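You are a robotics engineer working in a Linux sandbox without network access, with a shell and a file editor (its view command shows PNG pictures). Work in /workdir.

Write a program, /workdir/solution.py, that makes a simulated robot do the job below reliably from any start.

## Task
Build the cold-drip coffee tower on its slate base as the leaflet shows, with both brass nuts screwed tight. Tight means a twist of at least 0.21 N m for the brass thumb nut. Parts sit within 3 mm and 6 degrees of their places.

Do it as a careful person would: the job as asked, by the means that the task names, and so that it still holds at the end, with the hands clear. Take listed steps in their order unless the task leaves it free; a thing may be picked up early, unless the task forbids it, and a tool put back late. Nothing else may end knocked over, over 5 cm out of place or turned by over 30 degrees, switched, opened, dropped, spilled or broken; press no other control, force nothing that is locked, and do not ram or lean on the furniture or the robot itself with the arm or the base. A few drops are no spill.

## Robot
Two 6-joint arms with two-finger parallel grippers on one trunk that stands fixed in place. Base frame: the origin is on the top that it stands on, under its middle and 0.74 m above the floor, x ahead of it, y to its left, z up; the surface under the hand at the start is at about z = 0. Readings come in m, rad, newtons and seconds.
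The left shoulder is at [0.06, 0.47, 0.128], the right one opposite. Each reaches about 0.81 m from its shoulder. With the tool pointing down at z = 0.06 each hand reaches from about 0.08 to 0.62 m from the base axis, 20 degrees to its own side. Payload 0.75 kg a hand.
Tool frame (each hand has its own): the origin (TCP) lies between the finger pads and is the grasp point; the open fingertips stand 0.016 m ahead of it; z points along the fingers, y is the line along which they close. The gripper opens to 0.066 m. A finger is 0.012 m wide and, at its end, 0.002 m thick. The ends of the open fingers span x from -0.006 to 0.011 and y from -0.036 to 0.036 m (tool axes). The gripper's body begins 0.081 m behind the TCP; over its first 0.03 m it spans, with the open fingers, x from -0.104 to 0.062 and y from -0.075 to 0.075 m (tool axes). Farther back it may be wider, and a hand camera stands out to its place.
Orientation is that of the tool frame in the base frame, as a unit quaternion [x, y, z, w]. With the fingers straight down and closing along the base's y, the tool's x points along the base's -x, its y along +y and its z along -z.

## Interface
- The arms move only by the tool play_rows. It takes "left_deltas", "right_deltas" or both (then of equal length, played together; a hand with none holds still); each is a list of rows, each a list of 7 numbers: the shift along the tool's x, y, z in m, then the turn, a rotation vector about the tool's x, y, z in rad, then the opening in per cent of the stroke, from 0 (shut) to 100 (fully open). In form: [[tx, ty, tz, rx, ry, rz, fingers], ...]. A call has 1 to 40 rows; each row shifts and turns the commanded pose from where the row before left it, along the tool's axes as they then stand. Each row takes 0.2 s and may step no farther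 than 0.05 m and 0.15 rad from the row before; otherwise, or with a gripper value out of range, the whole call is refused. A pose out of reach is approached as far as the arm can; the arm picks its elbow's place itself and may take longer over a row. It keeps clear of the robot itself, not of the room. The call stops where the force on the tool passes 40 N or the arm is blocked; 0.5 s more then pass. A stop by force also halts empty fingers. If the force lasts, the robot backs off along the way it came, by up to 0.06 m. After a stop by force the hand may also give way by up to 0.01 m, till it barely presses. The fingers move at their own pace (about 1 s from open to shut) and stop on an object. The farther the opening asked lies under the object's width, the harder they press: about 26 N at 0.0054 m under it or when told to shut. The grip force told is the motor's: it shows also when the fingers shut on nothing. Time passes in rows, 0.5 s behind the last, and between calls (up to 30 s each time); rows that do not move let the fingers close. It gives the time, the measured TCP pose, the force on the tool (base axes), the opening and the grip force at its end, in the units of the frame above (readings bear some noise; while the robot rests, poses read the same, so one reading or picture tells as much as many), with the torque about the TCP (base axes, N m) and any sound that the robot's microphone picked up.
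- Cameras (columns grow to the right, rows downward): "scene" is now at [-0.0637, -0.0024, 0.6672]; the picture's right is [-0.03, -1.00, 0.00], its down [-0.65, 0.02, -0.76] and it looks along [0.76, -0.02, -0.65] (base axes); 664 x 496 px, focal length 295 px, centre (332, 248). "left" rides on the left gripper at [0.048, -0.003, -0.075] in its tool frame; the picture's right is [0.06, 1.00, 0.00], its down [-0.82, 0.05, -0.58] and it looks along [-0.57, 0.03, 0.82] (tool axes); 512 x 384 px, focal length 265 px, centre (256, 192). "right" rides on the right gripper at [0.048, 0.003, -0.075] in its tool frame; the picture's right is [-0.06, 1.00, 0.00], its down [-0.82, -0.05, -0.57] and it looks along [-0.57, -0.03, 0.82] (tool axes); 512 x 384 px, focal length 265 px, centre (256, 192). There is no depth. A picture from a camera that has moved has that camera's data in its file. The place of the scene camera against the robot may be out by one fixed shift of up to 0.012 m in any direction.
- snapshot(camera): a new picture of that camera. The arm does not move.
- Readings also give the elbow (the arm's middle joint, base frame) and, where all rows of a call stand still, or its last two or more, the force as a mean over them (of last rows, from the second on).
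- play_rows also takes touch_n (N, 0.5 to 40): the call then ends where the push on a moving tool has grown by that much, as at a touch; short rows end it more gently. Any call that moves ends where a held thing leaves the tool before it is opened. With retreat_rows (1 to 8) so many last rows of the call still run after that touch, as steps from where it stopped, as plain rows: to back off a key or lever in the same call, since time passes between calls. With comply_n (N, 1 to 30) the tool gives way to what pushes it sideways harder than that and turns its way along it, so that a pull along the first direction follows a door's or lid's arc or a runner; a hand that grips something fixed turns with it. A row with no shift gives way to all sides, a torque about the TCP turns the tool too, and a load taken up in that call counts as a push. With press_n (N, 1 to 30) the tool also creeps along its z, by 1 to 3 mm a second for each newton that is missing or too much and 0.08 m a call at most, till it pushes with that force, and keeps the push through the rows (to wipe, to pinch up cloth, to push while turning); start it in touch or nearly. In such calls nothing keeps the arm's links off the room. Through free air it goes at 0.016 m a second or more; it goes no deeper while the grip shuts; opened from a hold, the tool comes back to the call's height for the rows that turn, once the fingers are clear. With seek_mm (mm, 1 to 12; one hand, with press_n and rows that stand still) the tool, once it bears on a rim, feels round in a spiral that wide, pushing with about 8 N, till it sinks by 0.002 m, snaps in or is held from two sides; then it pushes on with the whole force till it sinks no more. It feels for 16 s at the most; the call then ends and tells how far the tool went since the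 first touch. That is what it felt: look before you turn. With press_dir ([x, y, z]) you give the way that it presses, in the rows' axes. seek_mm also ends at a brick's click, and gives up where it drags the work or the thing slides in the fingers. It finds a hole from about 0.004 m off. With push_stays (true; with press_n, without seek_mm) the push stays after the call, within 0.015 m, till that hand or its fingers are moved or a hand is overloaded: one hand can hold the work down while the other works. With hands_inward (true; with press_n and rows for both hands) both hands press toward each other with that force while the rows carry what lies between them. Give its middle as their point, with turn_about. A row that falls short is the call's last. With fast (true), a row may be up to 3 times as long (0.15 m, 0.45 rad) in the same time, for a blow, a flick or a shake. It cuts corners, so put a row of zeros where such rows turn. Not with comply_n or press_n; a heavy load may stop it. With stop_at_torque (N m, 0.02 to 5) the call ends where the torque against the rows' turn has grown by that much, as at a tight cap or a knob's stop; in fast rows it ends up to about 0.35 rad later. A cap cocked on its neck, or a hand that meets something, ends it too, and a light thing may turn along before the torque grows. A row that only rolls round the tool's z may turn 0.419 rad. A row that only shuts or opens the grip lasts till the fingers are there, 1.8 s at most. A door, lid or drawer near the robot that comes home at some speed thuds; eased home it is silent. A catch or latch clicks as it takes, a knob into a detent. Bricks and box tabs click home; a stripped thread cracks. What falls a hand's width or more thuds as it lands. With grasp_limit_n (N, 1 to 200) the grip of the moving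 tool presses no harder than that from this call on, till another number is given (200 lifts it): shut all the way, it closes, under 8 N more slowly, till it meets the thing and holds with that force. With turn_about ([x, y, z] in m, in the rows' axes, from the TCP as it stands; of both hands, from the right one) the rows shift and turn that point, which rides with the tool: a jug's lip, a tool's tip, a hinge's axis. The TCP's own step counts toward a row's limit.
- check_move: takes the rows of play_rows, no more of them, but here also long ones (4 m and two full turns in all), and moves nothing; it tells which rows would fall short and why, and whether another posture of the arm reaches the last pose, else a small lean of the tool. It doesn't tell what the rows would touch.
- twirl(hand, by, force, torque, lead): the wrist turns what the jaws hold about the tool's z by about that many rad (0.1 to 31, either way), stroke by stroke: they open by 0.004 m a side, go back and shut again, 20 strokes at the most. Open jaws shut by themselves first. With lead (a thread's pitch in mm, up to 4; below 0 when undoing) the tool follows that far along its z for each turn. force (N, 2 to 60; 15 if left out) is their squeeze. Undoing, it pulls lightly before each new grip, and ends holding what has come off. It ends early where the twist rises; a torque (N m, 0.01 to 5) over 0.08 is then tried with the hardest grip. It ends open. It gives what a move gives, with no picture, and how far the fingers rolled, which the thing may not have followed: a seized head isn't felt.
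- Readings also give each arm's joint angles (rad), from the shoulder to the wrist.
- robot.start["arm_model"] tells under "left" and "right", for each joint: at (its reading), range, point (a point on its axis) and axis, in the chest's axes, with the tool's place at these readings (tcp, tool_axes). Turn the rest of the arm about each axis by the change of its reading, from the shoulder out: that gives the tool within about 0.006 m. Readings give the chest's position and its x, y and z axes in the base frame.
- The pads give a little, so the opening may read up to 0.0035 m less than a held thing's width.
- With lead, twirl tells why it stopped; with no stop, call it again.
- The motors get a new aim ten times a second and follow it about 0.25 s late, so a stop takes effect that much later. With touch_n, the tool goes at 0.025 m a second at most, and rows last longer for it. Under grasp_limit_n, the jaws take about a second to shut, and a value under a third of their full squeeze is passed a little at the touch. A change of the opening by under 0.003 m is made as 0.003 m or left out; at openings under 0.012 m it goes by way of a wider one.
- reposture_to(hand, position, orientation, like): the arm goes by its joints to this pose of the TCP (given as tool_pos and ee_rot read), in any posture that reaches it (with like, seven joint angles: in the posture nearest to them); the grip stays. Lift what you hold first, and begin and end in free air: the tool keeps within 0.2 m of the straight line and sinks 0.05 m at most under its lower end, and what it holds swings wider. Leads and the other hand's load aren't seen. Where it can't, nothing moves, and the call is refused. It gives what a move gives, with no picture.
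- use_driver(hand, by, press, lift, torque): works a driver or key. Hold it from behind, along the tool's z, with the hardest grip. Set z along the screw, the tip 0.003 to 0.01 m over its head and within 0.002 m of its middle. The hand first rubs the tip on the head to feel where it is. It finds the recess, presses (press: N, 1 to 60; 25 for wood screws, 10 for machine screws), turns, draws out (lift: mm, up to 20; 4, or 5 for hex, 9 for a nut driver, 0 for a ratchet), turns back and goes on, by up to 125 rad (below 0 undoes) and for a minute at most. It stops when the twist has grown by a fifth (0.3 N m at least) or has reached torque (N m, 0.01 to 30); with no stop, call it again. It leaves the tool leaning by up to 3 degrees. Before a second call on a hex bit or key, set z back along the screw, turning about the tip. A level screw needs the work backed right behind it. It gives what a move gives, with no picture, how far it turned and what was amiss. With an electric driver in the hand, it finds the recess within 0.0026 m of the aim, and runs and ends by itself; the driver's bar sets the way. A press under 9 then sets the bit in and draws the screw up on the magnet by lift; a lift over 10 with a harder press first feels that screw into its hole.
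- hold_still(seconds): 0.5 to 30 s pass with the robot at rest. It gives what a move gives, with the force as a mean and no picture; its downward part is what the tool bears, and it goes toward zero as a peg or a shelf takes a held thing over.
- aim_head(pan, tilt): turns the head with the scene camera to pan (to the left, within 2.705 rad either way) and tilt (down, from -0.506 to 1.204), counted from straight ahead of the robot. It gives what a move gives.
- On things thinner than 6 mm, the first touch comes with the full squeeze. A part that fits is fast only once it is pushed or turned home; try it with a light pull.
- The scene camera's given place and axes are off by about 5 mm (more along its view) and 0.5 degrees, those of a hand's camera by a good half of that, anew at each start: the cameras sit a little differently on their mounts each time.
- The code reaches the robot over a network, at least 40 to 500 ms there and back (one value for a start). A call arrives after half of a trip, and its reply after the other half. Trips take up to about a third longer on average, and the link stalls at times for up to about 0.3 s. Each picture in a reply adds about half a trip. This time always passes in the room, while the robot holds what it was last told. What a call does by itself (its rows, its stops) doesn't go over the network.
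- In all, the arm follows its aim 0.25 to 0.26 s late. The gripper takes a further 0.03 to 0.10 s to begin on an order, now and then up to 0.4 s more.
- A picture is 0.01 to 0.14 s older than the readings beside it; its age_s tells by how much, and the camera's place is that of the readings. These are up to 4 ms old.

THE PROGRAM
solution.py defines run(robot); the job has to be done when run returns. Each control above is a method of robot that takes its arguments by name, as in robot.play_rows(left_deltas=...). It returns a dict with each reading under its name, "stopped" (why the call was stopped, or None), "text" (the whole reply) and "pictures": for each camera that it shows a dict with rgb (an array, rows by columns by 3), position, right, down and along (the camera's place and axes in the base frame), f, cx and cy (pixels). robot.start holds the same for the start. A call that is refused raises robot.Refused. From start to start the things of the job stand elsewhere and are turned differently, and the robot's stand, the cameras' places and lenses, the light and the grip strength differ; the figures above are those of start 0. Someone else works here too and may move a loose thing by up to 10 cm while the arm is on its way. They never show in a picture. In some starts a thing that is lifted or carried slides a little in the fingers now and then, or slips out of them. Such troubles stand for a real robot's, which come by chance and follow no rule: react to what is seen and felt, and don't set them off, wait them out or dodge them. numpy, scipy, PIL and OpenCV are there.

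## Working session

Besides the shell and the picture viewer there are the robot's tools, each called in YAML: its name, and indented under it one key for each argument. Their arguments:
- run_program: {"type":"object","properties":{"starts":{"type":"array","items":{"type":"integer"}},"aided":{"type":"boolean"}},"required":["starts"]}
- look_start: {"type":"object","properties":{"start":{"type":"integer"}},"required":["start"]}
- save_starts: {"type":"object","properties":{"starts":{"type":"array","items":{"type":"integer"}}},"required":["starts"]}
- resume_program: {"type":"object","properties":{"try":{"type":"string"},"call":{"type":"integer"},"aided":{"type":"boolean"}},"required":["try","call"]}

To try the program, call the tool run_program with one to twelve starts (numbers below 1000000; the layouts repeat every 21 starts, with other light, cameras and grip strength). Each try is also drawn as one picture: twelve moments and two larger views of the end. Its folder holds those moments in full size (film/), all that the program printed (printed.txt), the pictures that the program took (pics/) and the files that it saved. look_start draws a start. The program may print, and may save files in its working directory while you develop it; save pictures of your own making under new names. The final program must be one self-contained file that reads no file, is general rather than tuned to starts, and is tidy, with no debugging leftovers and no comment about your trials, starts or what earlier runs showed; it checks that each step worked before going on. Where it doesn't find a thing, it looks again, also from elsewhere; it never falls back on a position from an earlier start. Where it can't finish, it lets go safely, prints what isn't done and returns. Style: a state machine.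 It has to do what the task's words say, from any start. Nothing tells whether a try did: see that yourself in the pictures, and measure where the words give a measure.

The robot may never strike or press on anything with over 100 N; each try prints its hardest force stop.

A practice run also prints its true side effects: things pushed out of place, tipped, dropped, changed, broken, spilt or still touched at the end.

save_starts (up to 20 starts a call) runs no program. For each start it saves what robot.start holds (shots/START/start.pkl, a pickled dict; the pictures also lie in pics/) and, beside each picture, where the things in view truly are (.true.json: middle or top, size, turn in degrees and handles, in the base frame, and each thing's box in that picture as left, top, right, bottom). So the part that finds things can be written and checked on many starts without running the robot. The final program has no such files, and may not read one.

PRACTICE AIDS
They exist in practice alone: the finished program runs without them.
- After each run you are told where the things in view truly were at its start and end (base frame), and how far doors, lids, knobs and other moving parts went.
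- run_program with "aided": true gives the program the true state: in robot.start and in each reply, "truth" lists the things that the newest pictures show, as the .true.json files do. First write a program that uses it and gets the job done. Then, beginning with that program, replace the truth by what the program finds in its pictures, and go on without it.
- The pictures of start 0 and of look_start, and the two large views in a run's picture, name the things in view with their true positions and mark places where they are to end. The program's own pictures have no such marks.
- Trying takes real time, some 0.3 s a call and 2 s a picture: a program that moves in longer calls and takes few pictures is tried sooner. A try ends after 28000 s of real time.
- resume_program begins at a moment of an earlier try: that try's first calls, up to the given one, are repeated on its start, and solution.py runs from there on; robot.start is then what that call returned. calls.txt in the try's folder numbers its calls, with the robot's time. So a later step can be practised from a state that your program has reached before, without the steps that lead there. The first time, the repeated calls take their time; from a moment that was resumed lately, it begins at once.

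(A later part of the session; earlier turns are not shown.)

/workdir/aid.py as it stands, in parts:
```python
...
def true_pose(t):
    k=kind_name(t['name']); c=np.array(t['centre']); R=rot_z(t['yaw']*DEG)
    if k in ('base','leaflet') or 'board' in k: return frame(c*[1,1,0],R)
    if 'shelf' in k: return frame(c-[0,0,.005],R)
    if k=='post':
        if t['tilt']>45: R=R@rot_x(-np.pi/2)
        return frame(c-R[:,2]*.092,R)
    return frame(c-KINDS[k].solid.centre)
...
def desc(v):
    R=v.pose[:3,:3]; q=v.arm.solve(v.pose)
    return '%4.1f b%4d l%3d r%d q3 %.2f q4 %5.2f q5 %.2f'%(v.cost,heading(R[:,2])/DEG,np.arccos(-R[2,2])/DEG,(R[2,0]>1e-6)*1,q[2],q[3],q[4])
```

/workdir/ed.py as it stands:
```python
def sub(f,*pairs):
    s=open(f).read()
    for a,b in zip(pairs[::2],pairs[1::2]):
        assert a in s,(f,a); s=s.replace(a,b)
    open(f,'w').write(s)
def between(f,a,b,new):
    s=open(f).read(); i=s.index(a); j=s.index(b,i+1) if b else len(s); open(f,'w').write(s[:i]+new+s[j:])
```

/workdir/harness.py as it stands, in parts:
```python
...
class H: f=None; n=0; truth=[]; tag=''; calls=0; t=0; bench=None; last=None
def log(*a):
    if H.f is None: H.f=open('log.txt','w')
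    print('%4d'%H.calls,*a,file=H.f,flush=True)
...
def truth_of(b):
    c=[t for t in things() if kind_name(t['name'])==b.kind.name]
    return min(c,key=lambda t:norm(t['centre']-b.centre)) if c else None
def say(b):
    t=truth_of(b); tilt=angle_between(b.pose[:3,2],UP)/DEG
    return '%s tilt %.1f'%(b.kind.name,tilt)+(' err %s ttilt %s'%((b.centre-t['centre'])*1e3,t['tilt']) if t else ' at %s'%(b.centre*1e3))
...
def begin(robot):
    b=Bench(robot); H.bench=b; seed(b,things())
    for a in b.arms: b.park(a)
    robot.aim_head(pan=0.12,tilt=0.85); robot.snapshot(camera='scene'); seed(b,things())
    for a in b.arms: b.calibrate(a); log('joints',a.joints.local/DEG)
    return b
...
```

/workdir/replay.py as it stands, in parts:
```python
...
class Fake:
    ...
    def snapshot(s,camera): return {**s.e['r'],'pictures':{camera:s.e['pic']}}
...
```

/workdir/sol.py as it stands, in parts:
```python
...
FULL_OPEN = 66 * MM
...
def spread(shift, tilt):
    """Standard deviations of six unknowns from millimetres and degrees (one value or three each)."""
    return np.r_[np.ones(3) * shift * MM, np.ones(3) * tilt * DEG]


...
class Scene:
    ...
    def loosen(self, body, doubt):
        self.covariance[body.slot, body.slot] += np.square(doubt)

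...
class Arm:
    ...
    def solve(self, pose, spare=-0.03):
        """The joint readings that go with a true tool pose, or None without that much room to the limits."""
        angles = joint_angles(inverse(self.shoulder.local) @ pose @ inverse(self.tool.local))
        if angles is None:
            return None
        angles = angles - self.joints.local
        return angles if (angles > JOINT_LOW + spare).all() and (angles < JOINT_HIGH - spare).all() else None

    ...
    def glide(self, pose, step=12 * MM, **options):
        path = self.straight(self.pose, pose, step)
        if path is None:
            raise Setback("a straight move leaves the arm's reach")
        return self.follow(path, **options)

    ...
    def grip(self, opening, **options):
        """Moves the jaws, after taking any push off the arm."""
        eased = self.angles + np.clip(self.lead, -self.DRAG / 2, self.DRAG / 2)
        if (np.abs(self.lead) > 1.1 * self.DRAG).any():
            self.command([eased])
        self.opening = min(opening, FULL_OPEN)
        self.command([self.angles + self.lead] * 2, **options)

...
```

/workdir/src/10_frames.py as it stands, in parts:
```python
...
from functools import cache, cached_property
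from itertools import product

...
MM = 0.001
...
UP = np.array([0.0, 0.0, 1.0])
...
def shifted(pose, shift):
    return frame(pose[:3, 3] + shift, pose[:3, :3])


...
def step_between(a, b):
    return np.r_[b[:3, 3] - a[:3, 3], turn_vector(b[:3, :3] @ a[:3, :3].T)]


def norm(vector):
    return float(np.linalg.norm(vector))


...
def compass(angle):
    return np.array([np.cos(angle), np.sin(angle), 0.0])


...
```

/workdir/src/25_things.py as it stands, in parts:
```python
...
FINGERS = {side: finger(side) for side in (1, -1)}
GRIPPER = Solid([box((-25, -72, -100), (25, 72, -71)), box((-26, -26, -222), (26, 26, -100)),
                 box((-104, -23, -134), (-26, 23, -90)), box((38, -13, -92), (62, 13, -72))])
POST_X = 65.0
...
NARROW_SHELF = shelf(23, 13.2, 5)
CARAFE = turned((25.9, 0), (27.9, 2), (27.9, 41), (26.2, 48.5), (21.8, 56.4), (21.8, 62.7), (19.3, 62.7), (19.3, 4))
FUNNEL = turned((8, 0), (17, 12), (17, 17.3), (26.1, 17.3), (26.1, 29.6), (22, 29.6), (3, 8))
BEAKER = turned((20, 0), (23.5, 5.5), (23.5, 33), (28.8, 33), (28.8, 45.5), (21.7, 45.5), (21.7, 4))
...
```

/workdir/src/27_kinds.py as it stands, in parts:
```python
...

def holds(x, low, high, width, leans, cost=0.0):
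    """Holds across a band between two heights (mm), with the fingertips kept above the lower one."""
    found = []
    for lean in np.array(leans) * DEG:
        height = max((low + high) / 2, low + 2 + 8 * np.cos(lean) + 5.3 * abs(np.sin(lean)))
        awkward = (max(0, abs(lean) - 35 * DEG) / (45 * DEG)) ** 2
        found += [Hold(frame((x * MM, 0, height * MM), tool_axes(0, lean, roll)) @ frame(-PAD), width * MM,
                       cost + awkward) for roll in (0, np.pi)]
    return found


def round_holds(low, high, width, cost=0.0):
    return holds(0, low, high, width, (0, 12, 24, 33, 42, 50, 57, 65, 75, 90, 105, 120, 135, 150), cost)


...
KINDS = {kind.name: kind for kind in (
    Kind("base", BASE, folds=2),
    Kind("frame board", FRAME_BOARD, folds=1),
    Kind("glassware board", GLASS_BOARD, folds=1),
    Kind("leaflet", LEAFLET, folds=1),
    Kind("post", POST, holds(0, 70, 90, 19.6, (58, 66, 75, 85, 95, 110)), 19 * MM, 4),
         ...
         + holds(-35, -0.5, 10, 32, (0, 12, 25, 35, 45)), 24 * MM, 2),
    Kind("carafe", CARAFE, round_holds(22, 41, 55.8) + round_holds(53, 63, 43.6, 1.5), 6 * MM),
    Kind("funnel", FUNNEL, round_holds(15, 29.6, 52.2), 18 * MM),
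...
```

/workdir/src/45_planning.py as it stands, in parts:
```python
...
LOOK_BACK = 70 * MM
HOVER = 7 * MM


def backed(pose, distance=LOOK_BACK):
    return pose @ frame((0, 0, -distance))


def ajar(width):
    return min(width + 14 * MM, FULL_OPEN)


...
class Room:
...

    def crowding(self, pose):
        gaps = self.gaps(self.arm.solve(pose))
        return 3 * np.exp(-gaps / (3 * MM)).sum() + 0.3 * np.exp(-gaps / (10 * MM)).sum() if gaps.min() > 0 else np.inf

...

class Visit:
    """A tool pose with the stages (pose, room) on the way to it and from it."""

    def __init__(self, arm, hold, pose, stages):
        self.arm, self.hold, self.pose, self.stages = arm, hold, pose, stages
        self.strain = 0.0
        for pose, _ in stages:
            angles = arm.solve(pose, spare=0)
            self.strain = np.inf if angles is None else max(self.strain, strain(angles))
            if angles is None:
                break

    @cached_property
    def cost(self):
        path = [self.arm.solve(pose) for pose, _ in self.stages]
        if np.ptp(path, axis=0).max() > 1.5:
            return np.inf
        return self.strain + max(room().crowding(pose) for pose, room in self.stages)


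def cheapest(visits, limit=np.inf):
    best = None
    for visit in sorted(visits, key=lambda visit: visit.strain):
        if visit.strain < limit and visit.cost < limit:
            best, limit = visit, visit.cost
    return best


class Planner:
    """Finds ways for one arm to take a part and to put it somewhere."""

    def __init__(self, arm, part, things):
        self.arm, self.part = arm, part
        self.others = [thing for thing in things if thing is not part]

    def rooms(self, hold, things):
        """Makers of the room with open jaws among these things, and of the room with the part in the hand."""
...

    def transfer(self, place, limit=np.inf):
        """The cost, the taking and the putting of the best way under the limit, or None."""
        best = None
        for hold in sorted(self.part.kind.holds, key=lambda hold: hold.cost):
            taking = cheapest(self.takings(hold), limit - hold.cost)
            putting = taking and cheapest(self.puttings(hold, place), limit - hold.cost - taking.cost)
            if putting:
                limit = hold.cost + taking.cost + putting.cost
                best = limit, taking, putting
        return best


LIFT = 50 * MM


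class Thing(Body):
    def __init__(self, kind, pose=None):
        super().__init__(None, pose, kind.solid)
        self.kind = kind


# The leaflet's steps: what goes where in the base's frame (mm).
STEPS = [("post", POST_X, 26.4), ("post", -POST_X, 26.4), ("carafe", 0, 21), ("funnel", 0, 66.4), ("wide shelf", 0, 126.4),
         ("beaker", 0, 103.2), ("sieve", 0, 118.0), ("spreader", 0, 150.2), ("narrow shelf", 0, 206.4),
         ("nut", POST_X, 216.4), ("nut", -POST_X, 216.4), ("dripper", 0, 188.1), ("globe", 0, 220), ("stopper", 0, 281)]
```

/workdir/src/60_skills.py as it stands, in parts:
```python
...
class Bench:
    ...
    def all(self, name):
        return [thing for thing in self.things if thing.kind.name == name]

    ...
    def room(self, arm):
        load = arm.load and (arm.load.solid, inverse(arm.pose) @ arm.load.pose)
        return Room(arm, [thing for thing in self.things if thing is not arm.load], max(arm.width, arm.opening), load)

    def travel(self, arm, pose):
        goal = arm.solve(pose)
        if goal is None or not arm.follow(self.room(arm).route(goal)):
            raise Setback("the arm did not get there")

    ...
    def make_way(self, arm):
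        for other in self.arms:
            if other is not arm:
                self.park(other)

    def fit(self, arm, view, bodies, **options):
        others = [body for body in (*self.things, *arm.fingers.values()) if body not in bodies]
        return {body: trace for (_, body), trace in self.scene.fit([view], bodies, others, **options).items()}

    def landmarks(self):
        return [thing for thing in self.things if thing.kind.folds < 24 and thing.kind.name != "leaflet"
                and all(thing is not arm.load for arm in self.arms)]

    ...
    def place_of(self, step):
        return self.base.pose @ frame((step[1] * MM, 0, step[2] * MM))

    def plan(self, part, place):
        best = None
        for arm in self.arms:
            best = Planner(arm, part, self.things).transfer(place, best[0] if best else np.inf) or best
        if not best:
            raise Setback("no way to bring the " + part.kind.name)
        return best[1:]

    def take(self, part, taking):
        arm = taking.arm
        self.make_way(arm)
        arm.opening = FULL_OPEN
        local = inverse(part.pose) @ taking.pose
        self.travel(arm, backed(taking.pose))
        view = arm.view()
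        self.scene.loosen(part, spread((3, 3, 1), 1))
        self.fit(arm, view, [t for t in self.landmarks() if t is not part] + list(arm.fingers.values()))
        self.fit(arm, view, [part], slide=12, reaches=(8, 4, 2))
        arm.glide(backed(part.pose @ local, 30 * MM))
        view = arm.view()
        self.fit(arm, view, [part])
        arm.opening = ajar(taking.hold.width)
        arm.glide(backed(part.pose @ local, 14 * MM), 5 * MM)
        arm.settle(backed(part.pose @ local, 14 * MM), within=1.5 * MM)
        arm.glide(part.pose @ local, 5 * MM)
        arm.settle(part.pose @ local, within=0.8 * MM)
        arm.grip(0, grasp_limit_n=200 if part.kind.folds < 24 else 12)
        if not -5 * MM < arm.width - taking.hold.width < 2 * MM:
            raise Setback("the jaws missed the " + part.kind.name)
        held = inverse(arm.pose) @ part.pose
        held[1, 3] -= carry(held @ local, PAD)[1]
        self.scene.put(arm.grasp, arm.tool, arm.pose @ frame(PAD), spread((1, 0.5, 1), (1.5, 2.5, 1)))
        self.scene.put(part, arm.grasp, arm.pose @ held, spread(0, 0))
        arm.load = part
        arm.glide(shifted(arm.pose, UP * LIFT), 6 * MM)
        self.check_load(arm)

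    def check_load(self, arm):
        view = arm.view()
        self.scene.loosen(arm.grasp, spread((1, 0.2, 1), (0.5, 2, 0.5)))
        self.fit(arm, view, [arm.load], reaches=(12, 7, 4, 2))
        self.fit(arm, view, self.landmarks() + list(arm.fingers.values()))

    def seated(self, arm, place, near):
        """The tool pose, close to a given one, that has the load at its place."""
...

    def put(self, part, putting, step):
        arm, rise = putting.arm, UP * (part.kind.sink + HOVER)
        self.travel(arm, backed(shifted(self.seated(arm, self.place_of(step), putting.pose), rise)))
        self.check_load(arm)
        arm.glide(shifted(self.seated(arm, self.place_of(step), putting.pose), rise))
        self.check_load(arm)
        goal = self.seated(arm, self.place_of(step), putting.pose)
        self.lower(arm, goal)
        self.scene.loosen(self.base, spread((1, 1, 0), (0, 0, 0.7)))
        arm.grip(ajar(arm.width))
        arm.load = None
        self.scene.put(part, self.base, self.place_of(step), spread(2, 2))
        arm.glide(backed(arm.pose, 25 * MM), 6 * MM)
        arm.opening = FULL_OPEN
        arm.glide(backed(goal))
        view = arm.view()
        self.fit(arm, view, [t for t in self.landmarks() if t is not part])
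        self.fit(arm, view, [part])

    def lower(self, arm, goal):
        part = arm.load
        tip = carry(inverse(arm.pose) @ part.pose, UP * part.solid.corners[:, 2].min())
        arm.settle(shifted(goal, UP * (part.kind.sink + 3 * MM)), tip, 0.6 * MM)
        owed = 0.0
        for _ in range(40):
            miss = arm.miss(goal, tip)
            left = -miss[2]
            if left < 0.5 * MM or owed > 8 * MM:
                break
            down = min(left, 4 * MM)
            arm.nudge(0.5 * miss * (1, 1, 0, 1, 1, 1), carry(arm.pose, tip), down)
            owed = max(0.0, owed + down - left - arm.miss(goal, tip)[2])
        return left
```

View /workdir/v/a.png

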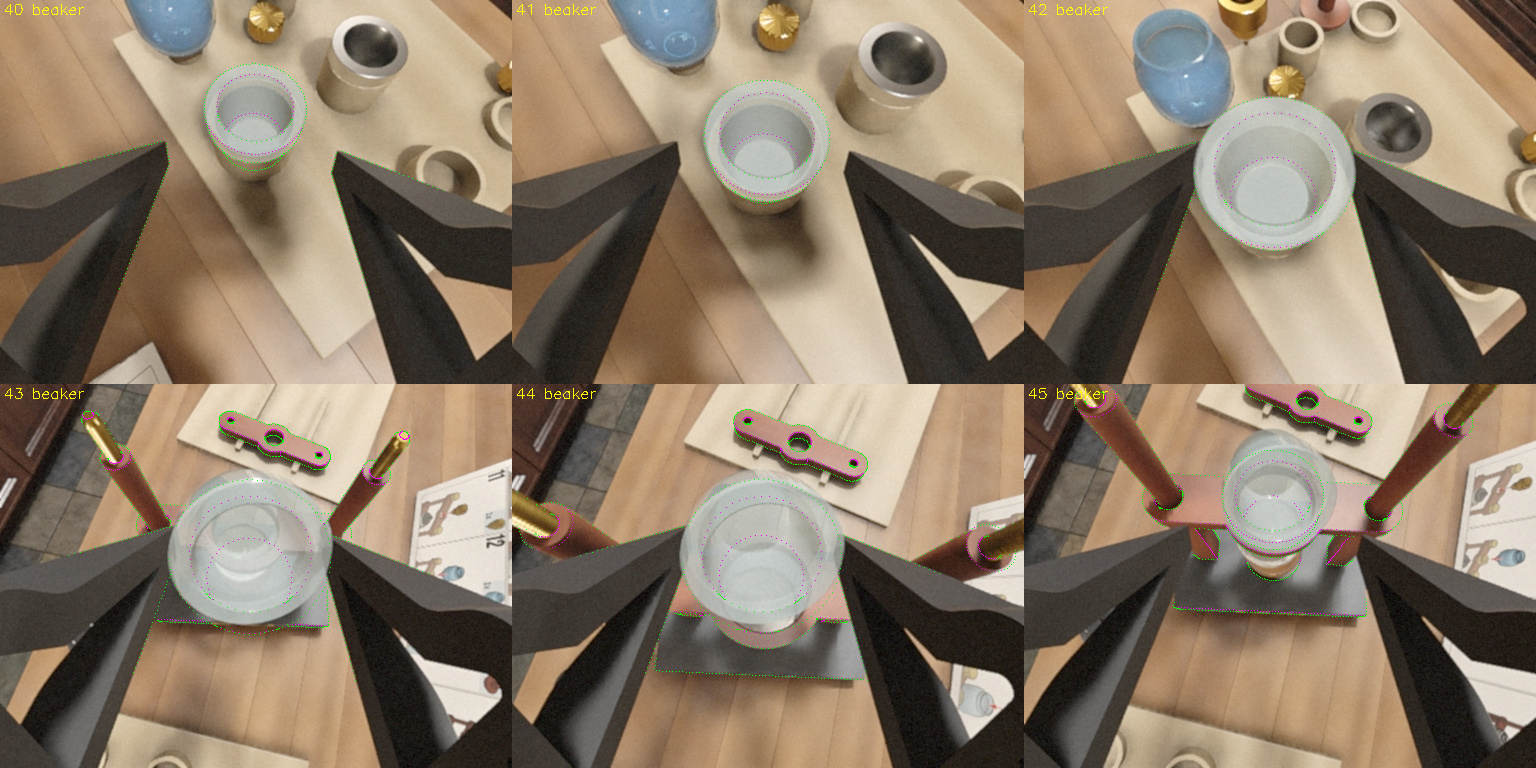

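```bash
cd /workdir && cat > e.py <<'EOF'
from ed import *
sub('src/25_things.py',
"(26.2, 48.5), (21.8, 56.4), (21.8, 62.7), (19.3, 62.7)","(26.2, 48.5), (22.4, 56.4), (22.4, 62.7), (19.3, 62.7)",
"(22, 29.6), (3, 8))","(22, 29.6), (1.8, 8))")
sub('src/27_kinds.py',
"def holds(x, low, high, width, leans, cost=0.0):","def holds(x, low, high, width, leans, cost=0.0, blind=0.0):",
"""with the fingertips kept above the lower one.\"\"\"""","""with the fingertips kept above the lower one.

    It costs blind more where the camera is on the low side and cannot look down on the part.
    \"\"\"""",
"cost + awkward) for roll in (0, np.pi)]","cost + awkward + extra) for roll, extra in ((0, blind), (np.pi, 0))]",
"120, 135, 150), cost)","120, 135, 150), cost, 1.2)",
"round_holds(53, 63, 43.6, 1.5)","round_holds(53, 63, 45.5, 1.5)")
between('src/45_planning.py','class Visit:','class Planner:','''class Visit:
    """A tool pose with the stages (pose, room) on the way to it and from it."""

    def __init__(self, arm, hold, pose, stages):
        self.arm, self.hold, self.pose, self.stages = arm, hold, pose, stages
        self.path = list(takewhile(lambda angles: angles is not None, (arm.solve(pose, 0) for pose, _ in stages)))
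        smooth = len(self.path) == len(stages) and np.ptp(self.path, axis=0).max() < 1.5
        self.strain = max(map(strain, self.path)) if smooth else np.inf

    @cached_property
    def cost(self):
        return self.strain + max(room().crowding(angles) for angles, (_, room) in zip(self.path, self.stages))

    def swinging(self, other):
        """Grows with the wrist's roll between two visits, which tips the load over on the way."""
        change = other.path[0] - self.path[0]
        return 0.12 * (change[3] * np.cos(self.path[0][4]) + change[5]) ** 2


def cheapest(visits, limit=np.inf, extra=lambda visit: 0.0):
    best = None
    for visit in sorted(visits, key=lambda visit: visit.strain):
        if visit.strain < limit and visit.strain + extra(visit) < limit and visit.cost + extra(visit) < limit:
            best, limit = visit, visit.cost + extra(visit)
    return best


''')
sub('src/45_planning.py',"""    def crowding(self, pose):
        gaps = self.gaps(self.arm.solve(pose))""","""    def crowding(self, angles):
        gaps = self.gaps(angles)""",
"HOVER = 7 * MM\n","HOVER = 7 * MM\nLIFT = 50 * MM\n")
between('src/45_planning.py','    def transfer(self','','''    def transfer(self, place, limit=np.inf):
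        """The cost, the taking and the putting of the best way under the limit, or None."""
        best = None
        for hold in sorted(self.part.kind.holds, key=lambda hold: hold.cost):
            if hold.cost >= limit:
                break
            takings = list(self.takings(hold))
            easiest = cheapest(takings, limit - hold.cost)
            puttings = [visit for visit in self.puttings(hold, place) if visit.strain < limit] if easiest else []
            for way in (1, -1) if puttings else ():
                putting = cheapest([visit for visit in puttings if way * visit.path[0][5] > 0],
                                   limit - hold.cost - easiest.cost)
                taking = putting and cheapest(takings, limit - hold.cost - putting.cost, putting.swinging)
                if taking:
                    limit = hold.cost + taking.cost + putting.cost + putting.swinging(taking)
                    best = limit, taking, putting
        return best


class Thing(Body):
    def __init__(self, kind, pose=None):
        super().__init__(None, pose, kind.solid)
        self.kind = kind


# The leaflet's steps: what goes where in the base's frame (mm).
STEPS = [("post", POST_X, 26.4), ("post", -POST_X, 26.4), ("carafe", 0, 21), ("funnel", 0, 66.4), ("wide shelf", 0, 126.8),
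         ("beaker", 0, 105), ("sieve", 0, 120.8), ("spreader", 0, 153.6), ("narrow shelf", 0, 206.8),
         ("nut", POST_X, 216.8), ("nut", -POST_X, 216.8), ("dripper", 0, 189), ("globe", 0, 222), ("stopper", 0, 283)]


''')
sub('src/10_frames.py',"from itertools import product","from itertools import product, takewhile")
sub('src/60_skills.py',"arm.grip(0, grasp_limit_n=200 if part.kind.folds < 24 else 12)","arm.grip(0)")
between('src/60_skills.py','    def put(self','    def lower(self','''    def bring(self, part, putting, step):
        arm, rise = putting.arm, UP * (part.kind.sink + HOVER)
        self.travel(arm, backed(shifted(self.seated(arm, self.place_of(step), putting.pose), rise)))
        self.check_load(arm)
        arm.glide(shifted(self.seated(arm, self.place_of(step), putting.pose), rise))

    def put(self, part, putting, step):
        arm, rise = putting.arm, UP * (part.kind.sink + HOVER)
        self.bring(part, putting, step)
        for attempt in range(8):
            self.check_load(arm)
            aside = compass(2.4 * attempt) * 0.6 * MM * np.sqrt(max(0, attempt - 1))
            goal = shifted(self.seated(arm, self.place_of(step), putting.pose), aside)
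            left = self.lower(arm, goal)
            self.scene.loosen(self.base, spread((1, 1, 0), (0, 0, 0.7)))
            if left < 2.5 * MM:
                break
            arm.glide(shifted(goal, rise), 4 * MM)
        self.leave(arm, goal, step)

    def leave(self, arm, goal, step):
        part = arm.load
        arm.grip(ajar(arm.width))
        arm.load = None
        self.scene.put(part, self.base, self.place_of(step), spread(2, 2))
        arm.glide(backed(arm.pose, 25 * MM), 6 * MM)
        arm.opening = FULL_OPEN
        arm.glide(backed(goal))
        view = arm.view()
        self.fit(arm, view, [t for t in self.landmarks() if t is not part])
        self.fit(arm, view, [part])

''')
EOF
python3 e.py; python3 build.py
cat >> harness.py <<'EOF'
# ---- state pickles for resume_program
def _ids(robot):
    d={'robot':robot,'GRIPPER':GRIPPER,**{'F%d'%k:v for k,v in FINGERS.items()}}
    for n,k in KINDS.items(): d['K'+n]=k; d['S'+n]=k.solid
    return d
def dump(b,name):
    ids={id(v):k for k,v in _ids(b.robot).items()}
    class P(pickle.Pickler):
        def persistent_id(s,o): return ids.get(id(o))
    P(open('state_%s.pkl'%name,'wb')).dump((b,H.calls,H.n)); log('STATE',name,'call',H.calls)
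def load(robot,path):
    ids=_ids(robot)
    class U(pickle.Unpickler):
        def persistent_load(s,k): return ids[k]
    b,H.calls,H.n=U(open('/workdir/runs/'+path,'rb')).load(); H.bench=b; return b
def reseed(b,part):
    t=truth_of(part)
    if t and norm(t['centre']-part.centre)>.006:
        log('MOVED',say(part)); b.scene.put(part,None,true_pose(t),spread(1,1)); return True
EOF
cat > main1.py <<'EOF'
import sys; sys.path.insert(0,'/workdir')
from harness import *
@guarded
def run(robot):
    b=begin(robot)
    for i,step in enumerate(STEPS[:10]):
        dump(b,i)
        H.tag=step[0]; part=[t for t in b.all(step[0]) if t.parent is None][0]
        for _ in range(3):
            t0=time.time(); taking,putting=b.plan(part,b.place_of(step)); log('=====',step,taking.arm.side,desc(taking),desc(putting),'%.1f s'%(time.time()-t0))
            b.make_way(taking.arm); taking.arm.opening=FULL_OPEN; b.travel(taking.arm,backed(taking.pose)); robot.snapshot(camera='scene')
            if not reseed(b,part): break
        b.take(part,taking)
        if step[0]=='nut': b.bring(part,putting,step); b.check_load(taking.arm); dump(b,'nut'); break
        b.put(part,putting,step)
        log('RESULT',step_between(b.place_of(step),part.pose)/spread(1,1),truth_of(part))
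EOF
cp main1.py solution.py; head -5 runs/015_start9/calls.txt
```

```text
1 8.4 s play_rows
2 17.0 s play_rows
3 18.2 s play_rows
4 19.4 s aim_head
5 19.5 s snapshot
```

run_program:
  starts: [9,10,16]
  aided: true

```text
start 9: the program ran to its end; ended at 647 s after 453 calls; force stops 0; side effects: cd nut0 is still touched; picture: runs/017_start9/film.png
truly, at the start (base frame, m): slate tower base middle [0.493, -0.021, 0.013], turned -162.0 degrees; cherry post middle [0.502, -0.411, 0.026], turned 86.0 degrees; cherry post middle [0.505, -0.361, 0.026], turned 86.0 degrees; wide tower shelf middle [0.516, -0.292, 0.021], turned 176.0 degrees; narrow tower shelf middle [0.521, -0.212, 0.021], turned 176.0 degrees; amber glass carafe middle [0.406, 0.165, 0.04], turned -115.0 degrees; china funnel middle [0.548, 0.191, 0.023], turned -175.0 degrees; glass brewing beaker middle [0.389, 0.286, 0.032], turned 97.0 degrees; steel coffee sieve middle [0.478, 0.297, 0.029], turned 97.0 degrees; drip spreader middle [0.628, 0.108, 0.013], turned 70.0 degrees; brass dripper middle [0.436, 0.43, 0.03], turned -88.0 degrees; blue water globe middle [0.377, 0.383, 0.043], turned 97.0 degrees; cherry globe stopper middle [0.512, 0.429, 0.021], turned -93.0 degrees; brass thumb nut middle [0.598, 0.239, 0.017], turned 21.0 degrees; brass thumb nut middle [0.443, 0.37, 0.017], turned 156.0 degrees; coffee tower leaflet middle [0.196, -0.018, 0.133], turned 95.0 degrees
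truly, at the end (base frame, m): slate tower base middle [0.493, -0.021, 0.013], turned -162.0 degrees; cherry post middle [0.554, -0.001, 0.119], turned -72.0 degrees; cherry post middle [0.431, -0.042, 0.119], turned 18.0 degrees; wide tower shelf middle [0.492, -0.022, 0.132], turned -162.0 degrees; narrow tower shelf middle [0.493, -0.022, 0.212], turned -162.0 degrees; amber glass carafe middle [0.492, -0.021, 0.052], turned -41.0 degrees; china funnel middle [0.492, -0.022, 0.083], turned -153.0 degrees; glass brewing beaker middle [0.492, -0.022, 0.128], turned 176.0 degrees; steel coffee sieve middle [0.492, -0.023, 0.141], turned 144.0 degrees; drip spreader middle [0.492, -0.023, 0.166], turned 43.0 degrees; brass dripper middle [0.436, 0.43, 0.03], turned -88.0 degrees; blue water globe middle [0.377, 0.383, 0.043], turned 97.0 degrees; cherry globe stopper middle [0.512, 0.429, 0.021], turned -93.0 degrees; brass thumb nut middle [0.558, -0.003, 0.248], turned -50.0 degrees; brass thumb nut middle [0.443, 0.37, 0.017], turned 156.0 degrees; small red t-shirt middle [0.564, -0.699, 0.039], its own corners (two of the hem, then the upper outer ends) [[0.609, -0.688, 0.007], [0.567, -0.686, 0.005], [0.51, -0.632, 0.005], [0.596, -0.798, 0.005]], the middle of its top edge [0.513, -0.719, 0.011], 20% lying open

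start 10: the program ran to its end; ended at 330 s after 185 calls; force stops 0; side effects: none; picture: runs/017_start10/film.png
truly, at the start (base frame, m): slate tower base middle [0.496, 0.002, 0.013], turned 76.0 degrees; cherry post middle [0.563, -0.433, 0.026], turned 103.0 degrees; cherry post middle [0.552, -0.385, 0.026], turned 103.0 degrees; wide tower shelf middle [0.543, -0.315, 0.021], turned -167.0 degrees; narrow tower shelf middle [0.526, -0.237, 0.021], turned -167.0 degrees; amber glass carafe middle [0.349, 0.262, 0.036], turned 108.0 degrees; china funnel middle [0.646, 0.077, 0.015], turned 135.0 degrees; glass brewing beaker middle [0.268, 0.37, 0.023], turned 27.0 degrees; steel coffee sieve middle [0.506, 0.277, 0.029], turned 95.0 degrees; drip spreader middle [0.6, 0.187, 0.022], turned 95.0 degrees; brass dripper middle [0.525, 0.352, 0.03], turned 1.0 degrees; blue water globe middle [0.459, 0.34, 0.042], turned 1.0 degrees; cherry globe stopper middle [0.582, 0.382, 0.022], turned 95.0 degrees; brass thumb nut middle [0.579, 0.457, 0.009], turned -110.0 degrees; brass thumb nut middle [0.588, 0.314, 0.017], turned 95.0 degrees; coffee tower leaflet middle [0.217, -0.039, 0.133], turned 94.0 degrees
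truly, at the end (base frame, m): slate tower base middle [0.496, 0.002, 0.013], turned 76.0 degrees; cherry post middle [0.512, 0.065, 0.119], turned -14.0 degrees; cherry post middle [0.481, -0.061, 0.119], turned -14.0 degrees; wide tower shelf middle [0.543, -0.315, 0.021], turned -167.0 degrees; narrow tower shelf middle [0.526, -0.236, 0.021], turned -167.0 degrees; amber glass carafe middle [0.497, 0.002, 0.052], turned 96.0 degrees; china funnel middle [0.497, 0.001, 0.083], turned 165.0 degrees; glass brewing beaker middle [0.268, 0.37, 0.023], turned 27.0 degrees; drip spreader middle [0.6, 0.187, 0.022], turned 95.0 degrees; blue water globe middle [0.459, 0.34, 0.042], turned 1.0 degrees; brass thumb nut middle [0.579, 0.457, 0.009], turned -110.0 degrees; coffee tower leaflet middle [0.217, -0.039, 0.133], turned 94.0 degrees; tower glassware board middle [0.501, 0.276, 0.021], turned 95.0 degrees; tower frame board middle [0.547, -0.329, 0.008], turned 103.0 degrees; small red t-shirt middle [0.567, -0.721, 0.039], its own corners (two of the hem, then the upper outer ends) [[0.613, -0.711, 0.007], [0.571, -0.708, 0.005], [0.515, -0.653, 0.005], [0.597, -0.82, 0.005]], the middle of its top edge [0.516, -0.74, 0.011], 20% lying open; wash tray middle [0.564, -0.727, 0.016], turned 95.0 degrees
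log('=====',step,taking.arm.side,desc(taking),desc(putting),'%.1f s'%(time.time()-t0))
                                   ~~~~~~^^^^^^^^^^^^^^^^^^^^^^^
  File "/workdir/sol.py", line 1185, in plan
    raise Setback("no way to bring the " + part.kind.name)
sol.Setback: no way to bring the wide shelf

start 16: the program ran to its end; ended at 773 s after 594 calls; force stops 0; side effects: cd narrow on the floor; picture: runs/017_start16/film.png
truly, at the start (base frame, m): slate tower base middle [0.534, -0.029, 0.013], turned -150.0 degrees; cherry post middle [0.543, -0.393, 0.026], turned 90.0 degrees; cherry post middle [0.543, -0.343, 0.026], turned 90.0 degrees; wide tower shelf middle [0.55, -0.273, 0.021], turned 180.0 degrees; narrow tower shelf middle [0.551, -0.193, 0.021], turned 180.0 degrees; amber glass carafe middle [0.455, 0.117, 0.04], turned 30.0 degrees; china funnel middle [0.55, 0.157, 0.024], turned 93.0 degrees; glass brewing beaker middle [0.386, 0.244, 0.023], turned -95.0 degrees; steel coffee sieve middle [0.467, 0.426, 0.02], turned 148.0 degrees; drip spreader middle [0.686, 0.153, 0.017], turned -131.0 degrees; brass dripper middle [0.579, 0.308, 0.025], turned -30.0 degrees; blue water globe middle [0.481, 0.329, 0.042], turned 179.0 degrees; cherry globe stopper middle [0.625, 0.357, 0.022], turned 93.0 degrees; brass thumb nut middle [0.681, 0.3, 0.01], turned 63.0 degrees; brass thumb nut middle [0.628, 0.289, 0.017], turned 93.0 degrees; coffee tower leaflet middle [0.238, -0.051, 0.133], turned 87.0 degrees
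truly, at the end (base frame, m): slate tower base middle [0.534, -0.029, 0.013], turned -150.0 degrees; cherry post middle [0.705, 0.056, 0.015], turned -67.0 degrees; cherry post middle [0.481, -0.059, 0.119], turned 30.0 degrees; wide tower shelf middle [0.537, -0.029, 0.118], turned -151.0 degrees; narrow tower shelf middle [0.664, -0.205, -0.735], turned -22.0 degrees; amber glass carafe middle [0.535, -0.03, 0.052], turned 89.0 degrees; china funnel middle [0.535, -0.031, 0.083], turned 34.0 degrees; glass brewing beaker middle [0.535, -0.03, 0.116], turned -88.0 degrees; steel coffee sieve middle [0.506, 0.074, 0.023], turned -160.0 degrees; drip spreader middle [0.542, -0.026, 0.142], turned -144.0 degrees; brass dripper middle [0.579, 0.308, 0.026], turned -30.0 degrees; blue water globe middle [0.481, 0.33, 0.042], turned 179.0 degrees; cherry globe stopper middle [0.625, 0.357, 0.022], turned 93.0 degrees; brass thumb nut middle [0.681, 0.3, 0.01], turned 63.0 degrees; brass thumb nut middle [0.628, 0.289, 0.017], turned 93.0 degrees; coffee tower leaflet middle [0.238, -0.051, 0.133], turned 87.0 degrees
tep)); log('=====',step,taking.arm.side,desc(taking),desc(putting),'%.1f s'%(time.time()-t0))
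                                   ~~~~~~^^^^^^^^^^^^^^^^^^^^^^^
  File "/workdir/sol.py", line 1185, in plan
    raise Setback("no way to bring the " + part.kind.name)
sol.Setback: no way to bring the nut
```

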